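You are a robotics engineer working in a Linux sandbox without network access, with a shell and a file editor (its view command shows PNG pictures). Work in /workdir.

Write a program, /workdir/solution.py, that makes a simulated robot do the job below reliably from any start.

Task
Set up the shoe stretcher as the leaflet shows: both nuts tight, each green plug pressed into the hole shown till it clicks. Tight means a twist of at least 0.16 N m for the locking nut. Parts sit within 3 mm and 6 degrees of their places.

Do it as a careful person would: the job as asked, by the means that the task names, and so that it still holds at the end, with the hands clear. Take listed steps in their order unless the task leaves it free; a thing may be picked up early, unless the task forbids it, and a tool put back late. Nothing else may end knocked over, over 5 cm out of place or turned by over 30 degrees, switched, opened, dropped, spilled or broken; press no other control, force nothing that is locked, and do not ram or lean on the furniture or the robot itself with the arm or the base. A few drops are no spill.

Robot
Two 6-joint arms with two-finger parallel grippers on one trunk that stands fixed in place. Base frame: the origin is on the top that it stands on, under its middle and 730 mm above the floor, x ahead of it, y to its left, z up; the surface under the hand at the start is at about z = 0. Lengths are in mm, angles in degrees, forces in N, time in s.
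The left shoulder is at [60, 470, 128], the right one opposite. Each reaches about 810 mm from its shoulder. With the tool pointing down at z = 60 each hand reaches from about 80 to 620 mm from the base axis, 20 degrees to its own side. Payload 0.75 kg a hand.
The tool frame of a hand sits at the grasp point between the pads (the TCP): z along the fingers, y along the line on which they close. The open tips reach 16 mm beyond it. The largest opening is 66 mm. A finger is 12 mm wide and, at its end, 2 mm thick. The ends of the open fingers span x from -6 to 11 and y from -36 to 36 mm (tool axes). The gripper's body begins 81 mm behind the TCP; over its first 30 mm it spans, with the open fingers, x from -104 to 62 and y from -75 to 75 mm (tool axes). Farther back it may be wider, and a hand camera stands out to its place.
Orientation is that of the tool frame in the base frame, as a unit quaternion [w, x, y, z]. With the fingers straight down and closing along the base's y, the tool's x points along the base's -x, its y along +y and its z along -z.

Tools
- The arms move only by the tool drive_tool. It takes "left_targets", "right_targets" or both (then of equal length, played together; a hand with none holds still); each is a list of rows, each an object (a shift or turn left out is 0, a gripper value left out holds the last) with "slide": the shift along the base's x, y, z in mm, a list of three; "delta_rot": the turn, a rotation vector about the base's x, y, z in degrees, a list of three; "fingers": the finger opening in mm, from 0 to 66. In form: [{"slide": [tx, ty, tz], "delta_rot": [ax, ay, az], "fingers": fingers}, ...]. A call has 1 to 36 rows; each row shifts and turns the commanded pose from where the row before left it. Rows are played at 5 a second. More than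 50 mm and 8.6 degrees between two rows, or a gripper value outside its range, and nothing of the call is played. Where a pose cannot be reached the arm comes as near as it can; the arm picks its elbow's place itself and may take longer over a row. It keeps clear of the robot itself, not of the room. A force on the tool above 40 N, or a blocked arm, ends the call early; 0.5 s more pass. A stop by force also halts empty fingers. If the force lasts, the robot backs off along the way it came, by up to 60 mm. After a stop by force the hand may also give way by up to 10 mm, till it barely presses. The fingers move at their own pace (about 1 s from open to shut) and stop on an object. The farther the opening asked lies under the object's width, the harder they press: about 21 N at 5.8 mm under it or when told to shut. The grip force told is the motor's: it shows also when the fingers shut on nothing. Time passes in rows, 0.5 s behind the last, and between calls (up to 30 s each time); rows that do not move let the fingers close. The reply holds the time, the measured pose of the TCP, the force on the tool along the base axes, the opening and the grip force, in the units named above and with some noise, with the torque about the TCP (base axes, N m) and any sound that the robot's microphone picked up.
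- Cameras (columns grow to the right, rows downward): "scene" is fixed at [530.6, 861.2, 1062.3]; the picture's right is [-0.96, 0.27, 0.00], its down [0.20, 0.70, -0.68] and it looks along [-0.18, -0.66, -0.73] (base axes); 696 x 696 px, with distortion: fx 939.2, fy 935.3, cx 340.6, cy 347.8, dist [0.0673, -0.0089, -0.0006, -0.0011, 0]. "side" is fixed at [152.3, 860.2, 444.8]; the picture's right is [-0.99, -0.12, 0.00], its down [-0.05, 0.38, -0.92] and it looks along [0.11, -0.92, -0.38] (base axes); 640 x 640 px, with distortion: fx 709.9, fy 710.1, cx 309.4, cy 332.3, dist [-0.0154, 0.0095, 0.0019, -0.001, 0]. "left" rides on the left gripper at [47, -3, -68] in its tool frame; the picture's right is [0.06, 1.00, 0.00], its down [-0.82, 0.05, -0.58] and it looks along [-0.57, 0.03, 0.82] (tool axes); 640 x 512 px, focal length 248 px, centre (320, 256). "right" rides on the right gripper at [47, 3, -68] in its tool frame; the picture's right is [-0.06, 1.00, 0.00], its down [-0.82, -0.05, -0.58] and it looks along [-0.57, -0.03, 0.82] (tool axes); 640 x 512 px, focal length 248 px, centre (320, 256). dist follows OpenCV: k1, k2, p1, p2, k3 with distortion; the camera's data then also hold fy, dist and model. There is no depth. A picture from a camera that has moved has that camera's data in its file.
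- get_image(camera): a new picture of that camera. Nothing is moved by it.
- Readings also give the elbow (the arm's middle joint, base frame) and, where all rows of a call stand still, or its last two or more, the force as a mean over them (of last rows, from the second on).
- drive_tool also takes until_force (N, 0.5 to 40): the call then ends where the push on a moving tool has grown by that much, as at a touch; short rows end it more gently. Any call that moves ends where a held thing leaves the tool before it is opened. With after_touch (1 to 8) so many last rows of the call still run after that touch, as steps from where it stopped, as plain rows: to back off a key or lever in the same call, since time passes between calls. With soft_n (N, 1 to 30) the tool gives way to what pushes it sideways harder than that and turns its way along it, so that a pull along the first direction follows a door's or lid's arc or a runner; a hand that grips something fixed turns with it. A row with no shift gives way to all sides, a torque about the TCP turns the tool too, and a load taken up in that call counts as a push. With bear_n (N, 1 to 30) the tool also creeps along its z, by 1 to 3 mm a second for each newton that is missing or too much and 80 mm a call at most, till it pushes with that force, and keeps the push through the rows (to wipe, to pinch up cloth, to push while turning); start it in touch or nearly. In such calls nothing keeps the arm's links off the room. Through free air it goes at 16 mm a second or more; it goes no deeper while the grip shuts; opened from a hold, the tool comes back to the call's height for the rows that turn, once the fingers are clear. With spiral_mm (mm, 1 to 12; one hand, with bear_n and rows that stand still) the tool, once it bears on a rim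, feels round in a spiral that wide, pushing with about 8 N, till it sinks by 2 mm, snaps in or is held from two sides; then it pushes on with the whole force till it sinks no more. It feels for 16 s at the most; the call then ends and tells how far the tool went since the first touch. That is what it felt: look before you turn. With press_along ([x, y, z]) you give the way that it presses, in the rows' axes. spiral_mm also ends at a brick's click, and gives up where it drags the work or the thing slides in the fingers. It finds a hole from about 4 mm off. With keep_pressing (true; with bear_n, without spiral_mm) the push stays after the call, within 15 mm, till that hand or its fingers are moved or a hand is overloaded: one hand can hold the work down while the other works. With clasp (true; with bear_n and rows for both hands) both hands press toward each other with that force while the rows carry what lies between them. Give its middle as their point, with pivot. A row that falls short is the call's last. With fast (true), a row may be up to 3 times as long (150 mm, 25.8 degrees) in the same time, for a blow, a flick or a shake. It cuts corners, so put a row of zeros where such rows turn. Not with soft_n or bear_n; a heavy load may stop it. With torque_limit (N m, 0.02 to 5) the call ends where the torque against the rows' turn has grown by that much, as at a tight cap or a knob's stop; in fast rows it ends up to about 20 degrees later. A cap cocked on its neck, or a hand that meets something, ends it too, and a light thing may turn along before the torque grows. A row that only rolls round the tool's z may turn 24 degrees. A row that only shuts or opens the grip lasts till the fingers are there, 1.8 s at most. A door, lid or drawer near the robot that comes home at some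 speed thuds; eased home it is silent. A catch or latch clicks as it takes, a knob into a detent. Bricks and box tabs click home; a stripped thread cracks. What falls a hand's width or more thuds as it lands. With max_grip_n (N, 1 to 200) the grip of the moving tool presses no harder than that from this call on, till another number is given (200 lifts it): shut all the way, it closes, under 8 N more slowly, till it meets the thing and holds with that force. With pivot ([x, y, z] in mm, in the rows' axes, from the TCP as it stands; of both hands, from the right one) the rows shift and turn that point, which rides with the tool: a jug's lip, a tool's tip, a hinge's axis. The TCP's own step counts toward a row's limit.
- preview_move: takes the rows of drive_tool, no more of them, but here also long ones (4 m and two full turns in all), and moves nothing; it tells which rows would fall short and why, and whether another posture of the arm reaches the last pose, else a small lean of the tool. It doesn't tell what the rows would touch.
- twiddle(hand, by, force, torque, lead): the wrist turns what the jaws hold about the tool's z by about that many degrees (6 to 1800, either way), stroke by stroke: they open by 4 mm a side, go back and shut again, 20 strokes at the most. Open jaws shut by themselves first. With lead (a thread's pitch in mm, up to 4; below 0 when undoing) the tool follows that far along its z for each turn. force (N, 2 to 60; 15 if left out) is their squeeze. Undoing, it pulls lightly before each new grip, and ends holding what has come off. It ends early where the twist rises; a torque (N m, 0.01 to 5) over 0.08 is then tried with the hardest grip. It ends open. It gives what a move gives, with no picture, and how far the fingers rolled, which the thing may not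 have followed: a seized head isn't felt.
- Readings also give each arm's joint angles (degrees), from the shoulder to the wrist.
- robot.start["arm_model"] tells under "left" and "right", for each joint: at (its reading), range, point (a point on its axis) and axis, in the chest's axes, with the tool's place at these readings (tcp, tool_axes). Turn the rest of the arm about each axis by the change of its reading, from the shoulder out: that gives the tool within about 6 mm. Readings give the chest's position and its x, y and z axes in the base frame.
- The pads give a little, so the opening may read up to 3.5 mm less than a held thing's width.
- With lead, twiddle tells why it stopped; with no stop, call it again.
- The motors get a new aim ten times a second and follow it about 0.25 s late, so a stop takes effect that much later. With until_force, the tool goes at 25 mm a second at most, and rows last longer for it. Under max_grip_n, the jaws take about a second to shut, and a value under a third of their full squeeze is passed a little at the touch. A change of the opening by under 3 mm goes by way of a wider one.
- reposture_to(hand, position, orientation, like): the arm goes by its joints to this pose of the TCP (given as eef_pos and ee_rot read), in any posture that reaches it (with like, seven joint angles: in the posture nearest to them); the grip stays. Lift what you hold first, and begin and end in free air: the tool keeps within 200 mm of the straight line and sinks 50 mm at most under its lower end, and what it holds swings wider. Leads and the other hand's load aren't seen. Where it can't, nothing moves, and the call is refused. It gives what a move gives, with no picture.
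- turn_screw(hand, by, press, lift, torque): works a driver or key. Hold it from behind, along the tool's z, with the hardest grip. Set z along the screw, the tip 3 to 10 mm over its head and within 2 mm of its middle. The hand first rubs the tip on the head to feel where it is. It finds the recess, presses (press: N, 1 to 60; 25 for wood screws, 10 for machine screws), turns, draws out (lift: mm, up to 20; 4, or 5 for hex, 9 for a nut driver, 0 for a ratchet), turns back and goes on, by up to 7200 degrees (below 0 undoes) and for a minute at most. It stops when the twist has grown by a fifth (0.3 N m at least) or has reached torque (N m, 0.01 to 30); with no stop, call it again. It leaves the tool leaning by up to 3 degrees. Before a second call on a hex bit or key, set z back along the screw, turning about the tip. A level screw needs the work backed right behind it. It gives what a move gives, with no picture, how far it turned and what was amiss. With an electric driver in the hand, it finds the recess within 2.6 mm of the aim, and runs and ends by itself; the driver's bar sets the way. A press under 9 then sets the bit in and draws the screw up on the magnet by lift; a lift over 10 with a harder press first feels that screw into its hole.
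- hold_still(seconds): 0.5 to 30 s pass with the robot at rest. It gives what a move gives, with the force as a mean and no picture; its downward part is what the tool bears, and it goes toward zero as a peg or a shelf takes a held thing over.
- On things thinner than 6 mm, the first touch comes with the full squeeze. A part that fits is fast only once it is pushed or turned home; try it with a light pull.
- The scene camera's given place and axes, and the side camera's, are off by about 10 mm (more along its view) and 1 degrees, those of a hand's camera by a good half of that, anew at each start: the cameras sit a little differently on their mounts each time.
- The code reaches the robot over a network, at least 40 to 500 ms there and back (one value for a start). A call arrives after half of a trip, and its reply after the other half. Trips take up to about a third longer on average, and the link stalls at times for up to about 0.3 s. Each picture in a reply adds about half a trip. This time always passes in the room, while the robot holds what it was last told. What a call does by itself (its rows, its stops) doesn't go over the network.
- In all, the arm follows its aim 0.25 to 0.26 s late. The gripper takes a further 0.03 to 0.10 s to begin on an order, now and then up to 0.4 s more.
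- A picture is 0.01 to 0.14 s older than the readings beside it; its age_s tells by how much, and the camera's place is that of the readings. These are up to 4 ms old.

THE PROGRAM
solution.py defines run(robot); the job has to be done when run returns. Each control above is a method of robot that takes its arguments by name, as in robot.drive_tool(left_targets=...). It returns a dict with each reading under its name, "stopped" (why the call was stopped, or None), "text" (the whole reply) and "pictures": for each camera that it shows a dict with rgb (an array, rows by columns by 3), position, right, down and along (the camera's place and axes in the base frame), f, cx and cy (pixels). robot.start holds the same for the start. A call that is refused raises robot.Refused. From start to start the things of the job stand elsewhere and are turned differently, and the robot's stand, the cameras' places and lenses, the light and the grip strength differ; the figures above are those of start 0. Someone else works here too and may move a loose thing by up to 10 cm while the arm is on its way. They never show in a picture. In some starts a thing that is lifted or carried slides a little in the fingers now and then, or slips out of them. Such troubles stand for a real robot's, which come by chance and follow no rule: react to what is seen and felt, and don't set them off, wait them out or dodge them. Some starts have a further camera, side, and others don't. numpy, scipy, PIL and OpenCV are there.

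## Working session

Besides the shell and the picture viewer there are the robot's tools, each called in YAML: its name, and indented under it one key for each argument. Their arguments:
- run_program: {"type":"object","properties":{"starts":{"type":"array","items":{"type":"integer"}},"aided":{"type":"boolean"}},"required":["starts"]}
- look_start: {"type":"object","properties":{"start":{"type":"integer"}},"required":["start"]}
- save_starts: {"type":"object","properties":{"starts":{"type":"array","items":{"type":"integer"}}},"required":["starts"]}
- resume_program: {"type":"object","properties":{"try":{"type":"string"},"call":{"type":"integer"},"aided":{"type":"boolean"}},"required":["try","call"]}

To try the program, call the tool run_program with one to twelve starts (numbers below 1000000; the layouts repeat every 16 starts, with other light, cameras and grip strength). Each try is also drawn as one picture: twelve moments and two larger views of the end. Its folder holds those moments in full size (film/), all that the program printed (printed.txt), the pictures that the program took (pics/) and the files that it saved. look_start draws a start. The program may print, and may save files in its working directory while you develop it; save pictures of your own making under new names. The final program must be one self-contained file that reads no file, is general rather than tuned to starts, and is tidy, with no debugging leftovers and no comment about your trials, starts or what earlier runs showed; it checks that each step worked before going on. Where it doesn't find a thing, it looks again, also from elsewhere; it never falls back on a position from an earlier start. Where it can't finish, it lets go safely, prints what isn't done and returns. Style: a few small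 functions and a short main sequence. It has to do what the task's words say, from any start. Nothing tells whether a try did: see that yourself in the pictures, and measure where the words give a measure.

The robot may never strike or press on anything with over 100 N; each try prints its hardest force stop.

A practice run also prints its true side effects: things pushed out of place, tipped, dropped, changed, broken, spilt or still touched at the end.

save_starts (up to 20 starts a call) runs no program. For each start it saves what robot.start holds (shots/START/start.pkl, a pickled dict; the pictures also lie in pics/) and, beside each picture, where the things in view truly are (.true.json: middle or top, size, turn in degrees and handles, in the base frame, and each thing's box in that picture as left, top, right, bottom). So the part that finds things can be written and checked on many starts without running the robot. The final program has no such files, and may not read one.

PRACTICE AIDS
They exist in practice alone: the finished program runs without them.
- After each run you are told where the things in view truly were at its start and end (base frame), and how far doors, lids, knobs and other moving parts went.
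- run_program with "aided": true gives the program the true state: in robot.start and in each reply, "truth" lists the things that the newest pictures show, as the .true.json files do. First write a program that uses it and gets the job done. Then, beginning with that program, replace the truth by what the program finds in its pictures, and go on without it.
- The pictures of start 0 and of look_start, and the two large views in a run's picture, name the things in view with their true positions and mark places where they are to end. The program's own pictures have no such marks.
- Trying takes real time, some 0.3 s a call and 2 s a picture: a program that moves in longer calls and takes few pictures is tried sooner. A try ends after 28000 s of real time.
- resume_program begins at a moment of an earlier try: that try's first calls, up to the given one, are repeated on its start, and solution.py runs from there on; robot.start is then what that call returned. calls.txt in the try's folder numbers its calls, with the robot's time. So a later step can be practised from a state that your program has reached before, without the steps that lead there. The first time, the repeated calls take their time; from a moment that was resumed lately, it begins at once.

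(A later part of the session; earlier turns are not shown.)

View /workdir/tmp/v2.png

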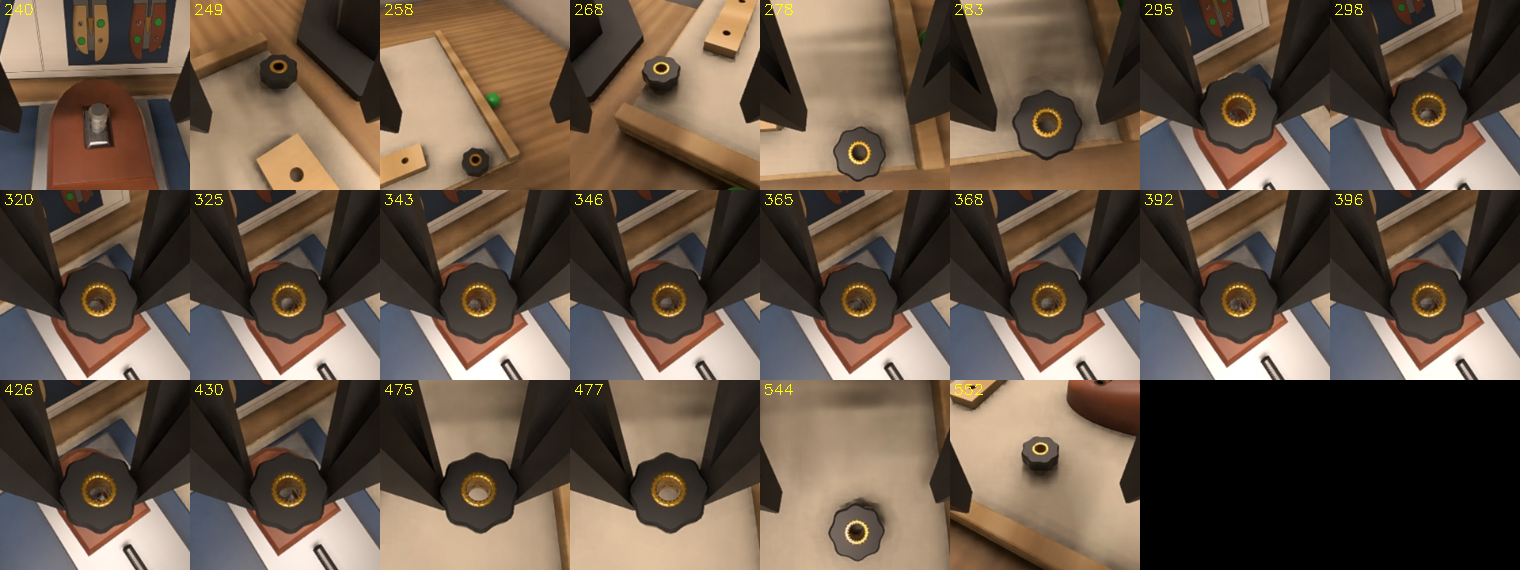

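run_program:
  starts: [523,536,537,538,539,547,548,552,553,554,555,564]

```text
start 523: the program ran to its end; ended at 1295 s after 988 calls; force stops 0; side effects: none; picture: runs/045_start523/film.png
truly, at the start (base frame, mm): long pale toe block middle [380.0, 133.0, 38.0], turned -90.0 degrees; short pale toe block middle [154.0, -74.0, 26.0], turned -16.0 degrees; pale heel block middle [412.0, 300.0, 32.0], turned -90.0 degrees; long dark toe block middle [380.0, -243.0, 38.0], turned -90.0 degrees; short dark toe block middle [390.0, -322.0, 38.0], turned -90.0 degrees; dark heel block middle [412.0, -410.0, 32.0], turned -90.0 degrees; bunion plug middle [148.0, 116.0, 11.0], turned -89.0 degrees; bunion plug middle [258.0, 149.0, 23.0], turned 119.0 degrees; locking nut middle [155.0, 47.0, 8.0], turned -3.0 degrees; bunion plug middle [243.0, -423.0, 23.0], turned 21.0 degrees; bunion plug middle [129.0, -289.0, 9.0], turned -128.0 degrees; locking nut middle [333.0, -376.0, 20.0], turned 92.0 degrees; shoe stretcher bed middle [350.0, -55.0, 53.0], turned -90.0 degrees; cream work board middle [350.0, -55.0, 12.0], turned -90.0 degrees; shoe stretcher leaflet middle [638.0, -47.0, 133.0], turned -91.0 degrees
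truly, at the end (base frame, mm): long pale toe block middle [291.0, -11.0, 66.0], turned -90.0 degrees; short pale toe block middle [301.0, 44.0, 66.0], turned -90.0 degrees; pale heel block middle [447.0, 16.0, 60.0], turned -88.0 degrees; long dark toe block middle [290.0, -99.0, 66.0], turned -91.0 degrees; short dark toe block middle [301.0, -155.0, 66.0], turned -90.0 degrees; dark heel block middle [447.0, -128.0, 60.0], turned -90.0 degrees; bunion plug middle [318.0, -8.0, 84.0], turned -135.0 degrees; bunion plug middle [276.0, 41.0, 73.0], turned 137.0 degrees; locking nut middle [446.0, 16.0, 88.0], turned -146.0 degrees; bunion plug middle [317.0, -152.0, 82.0], turned 36.0 degrees; bunion plug middle [275.0, -102.0, 76.0], turned -94.0 degrees; locking nut middle [445.0, -128.0, 88.0], turned 94.0 degrees
Trying again: the pale heel block is not where it was
The shoe stretcher is set up.

start 536: the program ran to its end; ended at 1615 s after 1008 calls; force stops 0; side effects: none; picture: runs/045_start536/film.png
truly, at the start (base frame, mm): long pale toe block middle [380.0, 133.0, 38.0], turned -90.0 degrees; short pale toe block middle [146.0, 40.0, 26.0], turned -9.0 degrees; pale heel block middle [412.0, 300.0, 32.0], turned -90.0 degrees; long dark toe block middle [380.0, -243.0, 38.0], turned -90.0 degrees; short dark toe block middle [390.0, -322.0, 38.0], turned -90.0 degrees; dark heel block middle [412.0, -410.0, 32.0], turned -90.0 degrees; bunion plug middle [155.0, -47.0, 11.0], turned 82.0 degrees; bunion plug middle [494.0, 318.0, 23.0], turned 136.0 degrees; locking nut middle [481.0, 245.0, 20.0], turned -44.0 degrees; bunion plug middle [161.0, -172.0, 11.0], turned -145.0 degrees; bunion plug middle [293.0,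 -501.0, 11.0], turned -76.0 degrees; locking nut middle [234.0, -246.0, 20.0], turned -52.0 degrees; shoe stretcher bed middle [350.0, -55.0, 53.0], turned -90.0 degrees; cream work board middle [350.0, -55.0, 12.0], turned -90.0 degrees; shoe stretcher leaflet middle [638.0, -28.0, 133.0], turned -91.0 degrees
truly, at the end (base frame, mm): long pale toe block middle [291.0, -11.0, 66.0], turned -90.0 degrees; short pale toe block middle [301.0, 44.0, 66.0], turned -90.0 degrees; pale heel block middle [448.0, 17.0, 60.0], turned -93.0 degrees; long dark toe block middle [290.0, -99.0, 66.0], turned -90.0 degrees; short dark toe block middle [301.0, -154.0, 66.0], turned -90.0 degrees; dark heel block middle [447.0, -127.0, 60.0], turned -89.0 degrees; bunion plug middle [318.0, -8.0, 84.0], turned 36.0 degrees; bunion plug middle [276.0, 41.0, 73.0], turned 122.0 degrees; locking nut middle [445.0, 17.0, 88.0], turned 144.0 degrees; bunion plug middle [275.0, -102.0, 76.0], turned 155.0 degrees; bunion plug middle [318.0, -152.0, 83.0], turned 28.0 degrees; locking nut middle [445.0, -127.0, 88.0], turned -142.0 degrees
The shoe stretcher is set up.

start 537: the program ran to its end; ended at 1877 s after 1197 calls; force stops 0; side effects: none; picture: runs/045_start537/film.png
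truly, at the start (base frame, mm): long pale toe block middle [399.0, 194.0, 38.0], turned 93.0 degrees; short pale toe block middle [390.0, 262.0, 38.0], turned -90.0 degrees; pale heel block middle [412.0, 350.0, 32.0], turned -90.0 degrees; long dark toe block middle [380.0, -193.0, 38.0], turned -90.0 degrees; short dark toe block middle [390.0, -272.0, 38.0], turned -90.0 degrees; dark heel block middle [412.0, -360.0, 32.0], turned -90.0 degrees; bunion plug middle [164.0, 231.0, 11.0], turned 177.0 degrees; bunion plug middle [471.0, 367.0, 23.0], turned 142.0 degrees; locking nut middle [310.0, 350.0, 20.0], turned -90.0 degrees; bunion plug middle [174.0, -52.0, 11.0], turned 172.0 degrees; bunion plug middle [294.0, -505.0, 10.0], turned 28.0 degrees; locking nut middle [258.0, -382.0, 20.0], turned 17.0 degrees; shoe stretcher bed middle [350.0, -5.0, 53.0], turned -90.0 degrees; cream work board middle [350.0, -5.0, 12.0], turned -90.0 degrees; shoe stretcher leaflet middle [617.0, -25.0, 133.0], turned -90.0 degrees
truly, at the end (base frame, mm): long pale toe block middle [289.0, 39.0, 66.0], turned -90.0 degrees; short pale toe block middle [300.0, 95.0, 66.0], turned -90.0 degrees; pale heel block middle [446.0, 68.0, 60.0], turned -90.0 degrees; long dark toe block middle [290.0, -49.0, 66.0], turned -90.0 degrees; short dark toe block middle [300.0, -104.0, 66.0], turned -90.0 degrees; dark heel block middle [447.0, -77.0, 60.0], turned -90.0 degrees; bunion plug middle [316.0, 42.0, 84.0], turned -94.0 degrees; bunion plug middle [275.0, 92.0, 73.0], turned 157.0 degrees; locking nut middle [445.0, 67.0, 88.0], turned 144.0 degrees; bunion plug middle [275.0, -52.0, 76.0], turned -173.0 degrees; bunion plug middle [317.0, -101.0, 82.0], turned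 93.0 degrees; locking nut middle [445.0, -77.0, 88.0], turned -22.0 degrees
Trying again: the pale heel block is not where it was
Trying again: stopped in row 3 (right hand): the held thing left the tool; the commanded pose is now the measured one
The shoe stretcher is set up.

start 538: the program ran to its end; ended at 1318 s after 983 calls; force stops 0; side effects: none; picture: runs/045_start538/film.png
truly, at the start (base frame, mm): long pale toe block middle [380.0, 133.0, 38.0], turned -90.0 degrees; short pale toe block middle [390.0, 212.0, 38.0], turned -90.0 degrees; pale heel block middle [412.0, 300.0, 32.0], turned -90.0 degrees; long dark toe block middle [244.0, -235.0, 38.0], turned 83.0 degrees; short dark toe block middle [390.0, -322.0, 38.0], turned -90.0 degrees; dark heel block middle [412.0, -410.0, 32.0], turned -90.0 degrees; bunion plug middle [153.0, 189.0, 11.0], turned -23.0 degrees; bunion plug middle [163.0, -39.0, 11.0], turned 92.0 degrees; locking nut middle [310.0, 300.0, 20.0], turned -90.0 degrees; bunion plug middle [169.0, -75.0, 11.0], turned -158.0 degrees; bunion plug middle [279.0, -418.0, 23.0], turned -115.0 degrees; locking nut middle [489.0, -269.0, 20.0], turned 56.0 degrees; shoe stretcher bed middle [350.0, -55.0, 53.0], turned -90.0 degrees; cream work board middle [350.0, -55.0, 12.0], turned -90.0 degrees; shoe stretcher leaflet middle [630.0, -55.0, 133.0], turned -90.0 degrees
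truly, at the end (base frame, mm): long pale toe block middle [290.0, -11.0, 66.0], turned -90.0 degrees; short pale toe block middle [301.0, 44.0, 66.0], turned -90.0 degrees; pale heel block middle [447.0, 17.0, 60.0], turned -93.0 degrees; long dark toe block middle [290.0, -99.0, 66.0], turned -91.0 degrees; short dark toe block middle [300.0, -154.0, 66.0], turned -90.0 degrees; dark heel block middle [446.0, -127.0, 60.0], turned -90.0 degrees; bunion plug middle [276.0, 42.0, 73.0], turned 37.0 degrees; bunion plug middle [317.0, -8.0, 84.0], turned 49.0 degrees; locking nut middle [445.0, 17.0, 88.0], turned 88.0 degrees; bunion plug middle [275.0, -101.0, 76.0], turned 174.0 degrees; bunion plug middle [317.0, -151.0, 83.0], turned -113.0 degrees; locking nut middle [445.0, -127.0, 88.0], turned -30.0 degrees
The shoe stretcher is set up.

start 539: the program ran to its end; ended at 1518 s after 1019 calls; force stops 0; side effects: none; picture: runs/045_start539/film.png
truly, at the start (base frame, mm): long pale toe block middle [380.0, 133.0, 38.0], turned -90.0 degrees; short pale toe block middle [154.0, -75.0, 26.0], turned -16.0 degrees; pale heel block middle [412.0, 300.0, 32.0], turned -90.0 degrees; long dark toe block middle [380.0, -243.0, 38.0], turned -90.0 degrees; short dark toe block middle [390.0, -322.0, 38.0], turned -90.0 degrees; dark heel block middle [412.0, -410.0, 32.0], turned -90.0 degrees; bunion plug middle [148.0, 116.0, 11.0], turned -89.0 degrees; bunion plug middle [258.0, 149.0, 23.0], turned 119.0 degrees; locking nut middle [155.0, 47.0, 8.0], turned -3.0 degrees; bunion plug middle [243.0, -423.0, 23.0], turned 20.0 degrees; bunion plug middle [129.0, -289.0, 9.0], turned -128.0 degrees; locking nut middle [333.0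, -376.0, 20.0], turned 92.0 degrees; shoe stretcher bed middle [350.0, -55.0, 53.0], turned -90.0 degrees; cream work board middle [350.0, -55.0, 12.0], turned -90.0 degrees; shoe stretcher leaflet middle [638.0, -47.0, 133.0], turned -91.0 degrees
truly, at the end (base frame, mm): long pale toe block middle [290.0, -10.0, 66.0], turned -90.0 degrees; short pale toe block middle [300.0, 45.0, 66.0], turned -90.0 degrees; pale heel block middle [447.0, 18.0, 60.0], turned -90.0 degrees; long dark toe block middle [289.0, -99.0, 66.0], turned -90.0 degrees; short dark toe block middle [300.0, -154.0, 66.0], turned -90.0 degrees; dark heel block middle [447.0, -126.0, 60.0], turned -90.0 degrees; bunion plug middle [317.0, -7.0, 84.0], turned -137.0 degrees; bunion plug middle [275.0, 42.0, 73.0], turned 139.0 degrees; locking nut middle [445.0, 18.0, 88.0], turned 157.0 degrees; bunion plug middle [317.0, -151.0, 82.0], turned 37.0 degrees; bunion plug middle [274.0, -101.0, 76.0], turned -109.0 degrees; locking nut middle [445.0, -126.0, 88.0], turned 99.0 degrees
Trying again: stopped in row 14 (left hand): the held thing left the tool; the commanded pose is now the measured one
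The shoe stretcher is set up.

start 547: the program ran to its end; ended at 1558 s after 1126 calls; force stops 0; side effects: none; picture: runs/045_start547/film.png
truly, at the start (base frame, mm): long pale toe block middle [381.0, 134.0, 38.0], turned -90.0 degrees; short pale toe block middle [153.0, 128.0, 33.0], turned -88.0 degrees; pale heel block middle [413.0, 301.0, 32.0], turned -90.0 degrees; long dark toe block middle [424.0, -247.0, 38.0], turned -114.0 degrees; short dark toe block middle [160.0, -310.0, 26.0], turned 176.0 degrees; dark heel block middle [414.0, -406.0, 32.0], turned -90.0 degrees; bunion plug middle [257.0, 155.0, 23.0], turned -118.0 degrees; bunion plug middle [503.0, 290.0, 23.0], turned 88.0 degrees; locking nut middle [311.0, 301.0, 20.0], turned -90.0 degrees; bunion plug middle [459.0, -542.0, 10.0], turned 11.0 degrees; bunion plug middle [376.0, -316.0, 23.0], turned -167.0 degrees; locking nut middle [297.0, -382.0, 20.0], turned -147.0 degrees; shoe stretcher bed middle [351.0, -54.0, 53.0], turned -90.0 degrees; cream work board middle [351.0, -54.0, 12.0], turned -90.0 degrees; shoe stretcher leaflet middle [619.0, -44.0, 133.0], turned -90.0 degrees
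truly, at the end (base frame, mm): long pale toe block middle [289.0, -9.0, 66.0], turned -90.0 degrees; short pale toe block middle [300.0, 46.0, 66.0], turned -89.0 degrees; pale heel block middle [446.0, 19.0, 60.0], turned -90.0 degrees; long dark toe block middle [290.0, -98.0, 66.0], turned -90.0 degrees; short dark toe block middle [300.0, -154.0, 66.0], turned -90.0 degrees; dark heel block middle [446.0, -125.0, 60.0], turned -90.0 degrees; bunion plug middle [316.0, -6.0, 84.0], turned -72.0 degrees; bunion plug middle [275.0, 43.0, 73.0], turned 89.0 degrees; locking nut middle [444.0, 19.0, 88.0], turned -27.0 degrees; bunion plug middle [317.0, -151.0, 82.0], turned -110.0 degrees; bunion plug middle [275.0, -101.0, 76.0], turned -161.0 degrees; locking nut middle [445.0, -125.0, 88.0], turned -141.0 degrees
The shoe stretcher is set up.

start 548: the program ran to its end; ended at 1530 s after 949 calls; force stops 0; side effects: none; picture: runs/045_start548/film.png
truly, at the start (base frame, mm): long pale toe block middle [380.0, 83.0, 38.0], turned -90.0 degrees; short pale toe block middle [390.0, 162.0, 38.0], turned -90.0 degrees; pale heel block middle [412.0, 250.0, 32.0], turned -90.0 degrees; long dark toe block middle [445.0, -282.0, 38.0], turned -86.0 degrees; short dark toe block middle [141.0, -245.0, 26.0], turned -154.0 degrees; dark heel block middle [412.0, -460.0, 32.0], turned -90.0 degrees; bunion plug middle [204.0, 145.0, 23.0], turned -4.0 degrees; bunion plug middle [144.0, 15.0, 11.0], turned -150.0 degrees; locking nut middle [248.0, 88.0, 20.0], turned 142.0 degrees; bunion plug middle [329.0, -383.0, 23.0], turned -169.0 degrees; bunion plug middle [280.0, -318.0, 23.0], turned 3.0 degrees; locking nut middle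 [271.0, -452.0, 20.0], turned 28.0 degrees; shoe stretcher bed middle [350.0, -105.0, 53.0], turned -90.0 degrees; cream work board middle [350.0, -105.0, 12.0], turned -90.0 degrees; shoe stretcher leaflet middle [636.0, -76.0, 133.0], turned -90.0 degrees
truly, at the end (base frame, mm): long pale toe block middle [291.0, -60.0, 66.0], turned -90.0 degrees; short pale toe block middle [301.0, -5.0, 66.0], turned -90.0 degrees; pale heel block middle [447.0, -32.0, 60.0], turned -90.0 degrees; long dark toe block middle [291.0, -148.0, 66.0], turned -91.0 degrees; short dark toe block middle [301.0, -204.0, 66.0], turned -90.0 degrees; dark heel block middle [448.0, -176.0, 60.0], turned -90.0 degrees; bunion plug middle [276.0, -7.0, 73.0], turned -5.0 degrees; bunion plug middle [318.0, -57.0, 84.0], turned -165.0 degrees; locking nut middle [446.0, -32.0, 88.0], turned 98.0 degrees; bunion plug middle [318.0, -201.0, 82.0], turned -169.0 degrees; bunion plug middle [276.0, -151.0, 76.0], turned 2.0 degrees; locking nut middle [446.0, -176.0, 88.0], turned 38.0 degrees; shoe stretcher bed middle [351.0, -104.0, 53.0], turned -90.0 degrees
The shoe stretcher is set up.

start 552: the program ran to its end; ended at 1445 s after 1039 calls; force stops 0; side effects: none; picture: runs/045_start552/film.png
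truly, at the start (base frame, mm): long pale toe block middle [380.0, 133.0, 38.0], turned -90.0 degrees; short pale toe block middle [146.0, 40.0, 26.0], turned -9.0 degrees; pale heel block middle [412.0, 300.0, 32.0], turned -90.0 degrees; long dark toe block middle [380.0, -243.0, 38.0], turned -90.0 degrees; short dark toe block middle [390.0, -322.0, 38.0], turned -90.0 degrees; dark heel block middle [412.0, -410.0, 32.0], turned -90.0 degrees; bunion plug middle [155.0, -47.0, 11.0], turned 82.0 degrees; bunion plug middle [494.0, 318.0, 23.0], turned 136.0 degrees; locking nut middle [481.0, 245.0, 20.0], turned -44.0 degrees; bunion plug middle [161.0, -172.0, 11.0], turned -145.0 degrees; bunion plug middle [293.0, -501.0, 11.0], turned -76.0 degrees; locking nut middle [234.0, -246.0, 20.0], turned -52.0 degrees; shoe stretcher bed middle [350.0, -55.0, 53.0], turned -90.0 degrees; cream work board middle [350.0, -55.0, 12.0], turned -90.0 degrees; shoe stretcher leaflet middle [638.0, -28.0, 133.0], turned -91.0 degrees
truly, at the end (base frame, mm): long pale toe block middle [289.0, -10.0, 66.0], turned -90.0 degrees; short pale toe block middle [299.0, 45.0, 66.0], turned -90.0 degrees; pale heel block middle [446.0, 18.0, 60.0], turned -90.0 degrees; long dark toe block middle [290.0, -98.0, 66.0], turned -90.0 degrees; short dark toe block middle [300.0, -154.0, 66.0], turned -90.0 degrees; dark heel block middle [447.0, -126.0, 60.0], turned -90.0 degrees; bunion plug middle [316.0, -7.0, 84.0], turned 36.0 degrees; bunion plug middle [274.0, 43.0, 73.0], turned 121.0 degrees; locking nut middle [444.0, 18.0, 88.0], turned 156.0 degrees; bunion plug middle [275.0, -101.0, 76.0], turned 154.0 degrees; bunion plug middle [317.0, -151.0, 82.0], turned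 28.0 degrees; locking nut middle [444.0, -126.0, 88.0], turned -83.0 degrees
Trying again: stopped in row 2 (right hand): the held thing left the tool; the commanded pose is now the measured one
The shoe stretcher is set up.

start 553: the program ran to its end; ended at 1407 s after 1030 calls; force stops 0; side effects: none; picture: runs/045_start553/film.png
truly, at the start (base frame, mm): long pale toe block middle [399.0, 194.0, 38.0], turned 93.0 degrees; short pale toe block middle [390.0, 262.0, 38.0], turned -90.0 degrees; pale heel block middle [412.0, 350.0, 32.0], turned -90.0 degrees; long dark toe block middle [380.0, -193.0, 38.0], turned -90.0 degrees; short dark toe block middle [390.0, -272.0, 38.0], turned -90.0 degrees; dark heel block middle [412.0, -360.0, 32.0], turned -90.0 degrees; bunion plug middle [164.0, 231.0, 11.0], turned 177.0 degrees; bunion plug middle [471.0, 367.0, 23.0], turned 142.0 degrees; locking nut middle [310.0, 350.0, 20.0], turned -90.0 degrees; bunion plug middle [174.0, -52.0, 11.0], turned 172.0 degrees; bunion plug middle [294.0, -505.0, 10.0], turned 28.0 degrees; locking nut middle [258.0, -382.0, 20.0], turned 17.0 degrees; shoe stretcher bed middle [350.0, -5.0, 53.0], turned -90.0 degrees; cream work board middle [350.0, -5.0, 12.0], turned -90.0 degrees; shoe stretcher leaflet middle [617.0, -25.0, 133.0], turned -90.0 degrees
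truly, at the end (base frame, mm): long pale toe block middle [291.0, 40.0, 66.0], turned -90.0 degrees; short pale toe block middle [300.0, 94.0, 66.0], turned -90.0 degrees; pale heel block middle [447.0, 67.0, 60.0], turned -90.0 degrees; long dark toe block middle [290.0, -49.0, 66.0], turned -90.0 degrees; short dark toe block middle [300.0, -104.0, 66.0], turned -90.0 degrees; dark heel block middle [447.0, -76.0, 60.0], turned -90.0 degrees; bunion plug middle [318.0, 42.0, 84.0], turned -108.0 degrees; bunion plug middle [275.0, 92.0, 73.0], turned 128.0 degrees; locking nut middle [445.0, 67.0, 88.0], turned 37.0 degrees; bunion plug middle [275.0, -51.0, 76.0], turned 174.0 degrees; bunion plug middle [317.0, -101.0, 82.0], turned -57.0 degrees; locking nut middle [445.0, -77.0, 88.0], turned -25.0 degrees
The shoe stretcher is set up.

start 554: the program ran to its end; ended at 1289 s after 938 calls; force stops 0; side effects: none; picture: runs/045_start554/film.png
truly, at the start (base frame, mm): long pale toe block middle [380.0, 133.0, 38.0], turned -90.0 degrees; short pale toe block middle [390.0, 212.0, 38.0], turned -90.0 degrees; pale heel block middle [412.0, 300.0, 32.0], turned -90.0 degrees; long dark toe block middle [244.0, -235.0, 38.0], turned 83.0 degrees; short dark toe block middle [390.0, -322.0, 38.0], turned -90.0 degrees; dark heel block middle [412.0, -410.0, 32.0], turned -90.0 degrees; bunion plug middle [153.0, 189.0, 11.0], turned -23.0 degrees; bunion plug middle [163.0, -39.0, 11.0], turned 92.0 degrees; locking nut middle [310.0, 300.0, 20.0], turned -90.0 degrees; bunion plug middle [169.0, -75.0, 11.0], turned -158.0 degrees; bunion plug middle [279.0, -418.0, 23.0], turned -115.0 degrees; locking nut middle [489.0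, -269.0, 20.0], turned 56.0 degrees; shoe stretcher bed middle [350.0, -55.0, 53.0], turned -90.0 degrees; cream work board middle [350.0, -55.0, 12.0], turned -90.0 degrees; shoe stretcher leaflet middle [630.0, -55.0, 133.0], turned -90.0 degrees
truly, at the end (base frame, mm): long pale toe block middle [291.0, -11.0, 66.0], turned -90.0 degrees; short pale toe block middle [301.0, 44.0, 66.0], turned -89.0 degrees; pale heel block middle [448.0, 16.0, 60.0], turned -90.0 degrees; long dark toe block middle [290.0, -99.0, 66.0], turned -90.0 degrees; short dark toe block middle [300.0, -154.0, 66.0], turned -90.0 degrees; dark heel block middle [447.0, -128.0, 60.0], turned -90.0 degrees; bunion plug middle [276.0, 41.0, 73.0], turned 33.0 degrees; bunion plug middle [318.0, -8.0, 84.0], turned 46.0 degrees; locking nut middle [445.0, 17.0, 88.0], turned 92.0 degrees; bunion plug middle [275.0, -102.0, 76.0], turned 127.0 degrees; bunion plug middle [317.0, -152.0, 82.0], turned -98.0 degrees; locking nut middle [445.0, -127.0, 88.0], turned -28.0 degrees
The shoe stretcher is set up.

start 555: the program ran to its end; ended at 1324 s after 987 calls; force stops 0; side effects: none; picture: runs/045_start555/film.png
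truly, at the start (base frame, mm): long pale toe block middle [380.0, 133.0, 38.0], turned -90.0 degrees; short pale toe block middle [154.0, -74.0, 26.0], turned -16.0 degrees; pale heel block middle [412.0, 300.0, 32.0], turned -90.0 degrees; long dark toe block middle [380.0, -243.0, 38.0], turned -90.0 degrees; short dark toe block middle [390.0, -322.0, 38.0], turned -90.0 degrees; dark heel block middle [412.0, -410.0, 32.0], turned -90.0 degrees; bunion plug middle [148.0, 116.0, 11.0], turned -89.0 degrees; bunion plug middle [258.0, 149.0, 23.0], turned 119.0 degrees; locking nut middle [155.0, 47.0, 8.0], turned -3.0 degrees; bunion plug middle [243.0, -423.0, 23.0], turned 21.0 degrees; bunion plug middle [129.0, -289.0, 9.0], turned -128.0 degrees; locking nut middle [333.0, -376.0, 20.0], turned 92.0 degrees; shoe stretcher bed middle [350.0, -55.0, 53.0], turned -90.0 degrees; cream work board middle [350.0, -55.0, 12.0], turned -90.0 degrees; shoe stretcher leaflet middle [638.0, -47.0, 133.0], turned -91.0 degrees
truly, at the end (base frame, mm): long pale toe block middle [291.0, -10.0, 66.0], turned -90.0 degrees; short pale toe block middle [301.0, 45.0, 66.0], turned -90.0 degrees; pale heel block middle [447.0, 17.0, 60.0], turned -90.0 degrees; long dark toe block middle [290.0, -99.0, 66.0], turned -90.0 degrees; short dark toe block middle [301.0, -154.0, 66.0], turned -90.0 degrees; dark heel block middle [448.0, -127.0, 60.0], turned -90.0 degrees; bunion plug middle [318.0, -8.0, 84.0], turned -136.0 degrees; bunion plug middle [276.0, 42.0, 73.0], turned 147.0 degrees; locking nut middle [445.0, 17.0, 88.0], turned 155.0 degrees; bunion plug middle [318.0, -151.0, 82.0], turned 21.0 degrees; bunion plug middle [275.0, -101.0, 76.0], turned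 -110.0 degrees; locking nut middle [445.0, -127.0, 88.0], turned -82.0 degrees
Trying again: the locking nut is not where it was
The shoe stretcher is set up.

start 564: the program ran to its end; ended at 1518 s after 1131 calls; force stops 0; side effects: none; picture: runs/045_start564/film.png
truly, at the start (base frame, mm): long pale toe block middle [380.0, 83.0, 38.0], turned -90.0 degrees; short pale toe block middle [390.0, 162.0, 38.0], turned -90.0 degrees; pale heel block middle [412.0, 250.0, 32.0], turned -90.0 degrees; long dark toe block middle [445.0, -282.0, 38.0], turned -86.0 degrees; short dark toe block middle [141.0, -245.0, 26.0], turned -154.0 degrees; dark heel block middle [412.0, -460.0, 32.0], turned -90.0 degrees; bunion plug middle [204.0, 145.0, 23.0], turned -4.0 degrees; bunion plug middle [144.0, 15.0, 11.0], turned -150.0 degrees; locking nut middle [248.0, 88.0, 20.0], turned 142.0 degrees; bunion plug middle [329.0, -383.0, 23.0], turned -169.0 degrees; bunion plug middle [280.0, -318.0, 23.0], turned 3.0 degrees; locking nut middle [271.0, -452.0, 20.0], turned 28.0 degrees; shoe stretcher bed middle [350.0, -105.0, 53.0], turned -90.0 degrees; cream work board middle [350.0, -105.0, 12.0], turned -90.0 degrees; shoe stretcher leaflet middle [636.0, -75.0, 133.0], turned -90.0 degrees
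truly, at the end (base frame, mm): long pale toe block middle [290.0, -61.0, 66.0], turned -90.0 degrees; short pale toe block middle [300.0, -6.0, 66.0], turned -89.0 degrees; pale heel block middle [446.0, -33.0, 60.0], turned -93.0 degrees; long dark toe block middle [290.0, -149.0, 66.0], turned -90.0 degrees; short dark toe block middle [300.0, -204.0, 66.0], turned -90.0 degrees; dark heel block middle [447.0, -177.0, 60.0], turned -90.0 degrees; bunion plug middle [275.0, -9.0, 73.0], turned -17.0 degrees; bunion plug middle [317.0, -58.0, 84.0], turned 15.0 degrees; locking nut middle [445.0, -33.0, 88.0], turned 100.0 degrees; bunion plug middle [317.0, -202.0, 82.0], turned -170.0 degrees; bunion plug middle [275.0, -152.0, 76.0], turned -45.0 degrees; locking nut middle [445.0, -177.0, 88.0], turned 37.0 degrees; shoe stretcher bed middle [350.0, -105.0, 53.0], turned -90.0 degrees
The shoe stretcher is set up.
```

View /workdir/runs/045_start539/film.png

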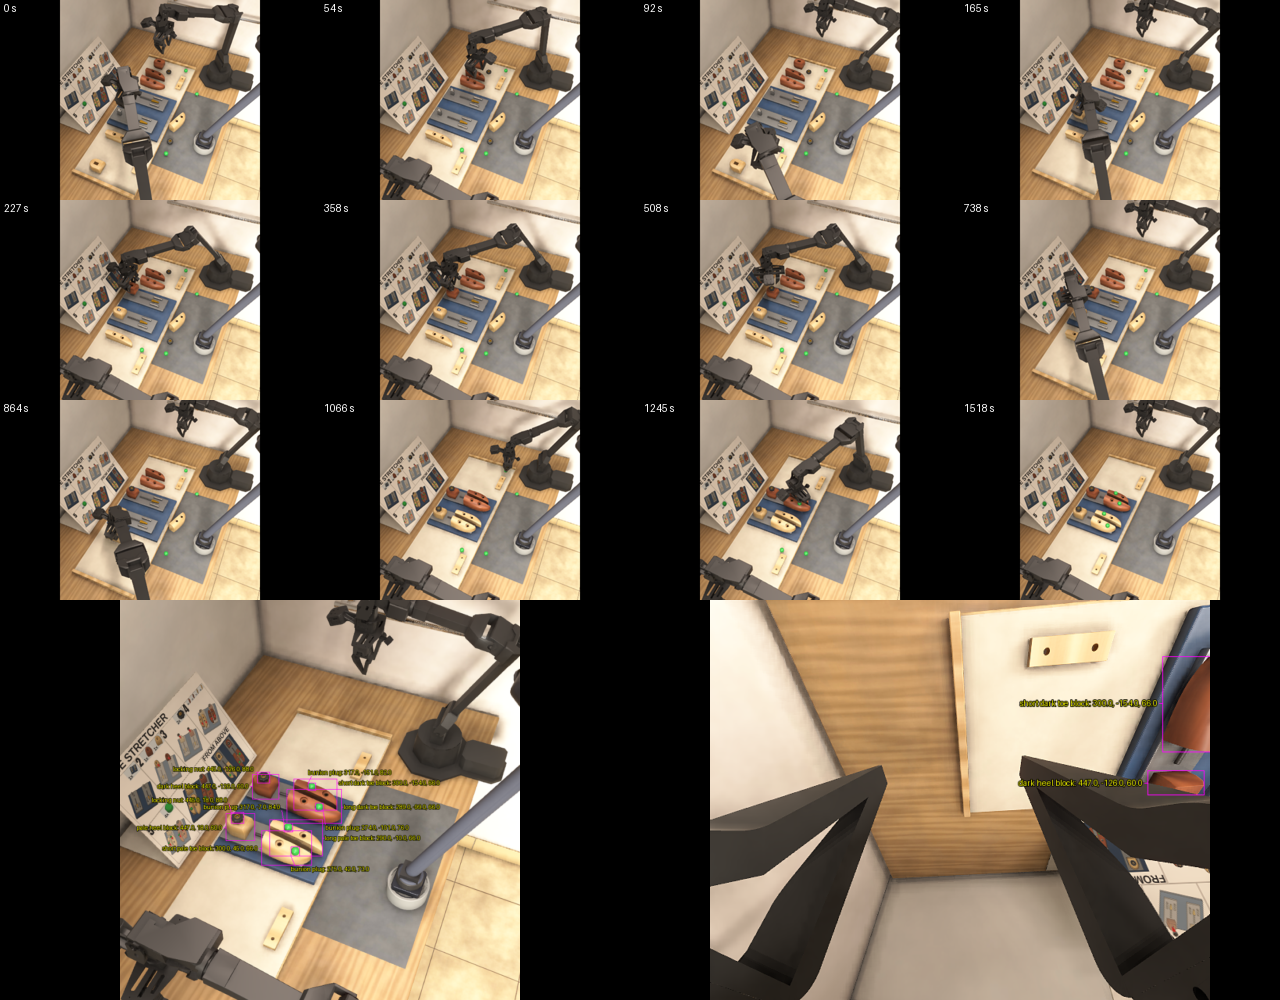

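```bash
cd /workdir; cmp solution.py runs/045_start564/solution.py && cmp solution.py runs/044_start524/solution.py && echo "same file as both runs"; python3 lint.py solution.py; echo "-- suspicious words:"; grep -n -i -E "truth|pickle|\bopen\(|imread|imwrite|debug|trial|todo|start [0-9]|layout|earlier|#D|note\(" solution.py; echo "-- imports/prints:"; grep -n -E "^import|^from|print\(" solution.py; tail -16 solution.py
```

```text
same file as both runs
unused globals ['run']
unused attrs []
unused methods []
strain long 30
1689 lines; over 120: 0 max 120
-- suspicious words:
-- imports/prints:
7:import contextlib
8:import copy
9:import functools
10:import itertools
12:import cv2
13:import numpy as np
14:from scipy.spatial import ConvexHull
15:from scipy.spatial.transform import Rotation
1656:            print("Trying again:", trouble)
1685:        print("Giving up:", trouble)
1688:    print("Not done: " + ", ".join(remaining) if remaining else "The shoe stretcher is set up.")
            step(bench)


def run(robot):
    bench, goals = Bench(robot), leaflet()
    try:
        bench.calibrate()
        bench.survey()
        achieve(bench, goals)
        review(bench, goals)
        achieve(bench, goals)
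    except Exception as trouble:  # whatever went wrong, the hand must still let go safely
        print("Giving up:", trouble)
    stand_clear(bench)
    remaining = [goal.kind.name for goal in still_open(bench, goals)]
    print("Not done: " + ", ".join(remaining) if remaining else "The shoe stretcher is set up.")
```

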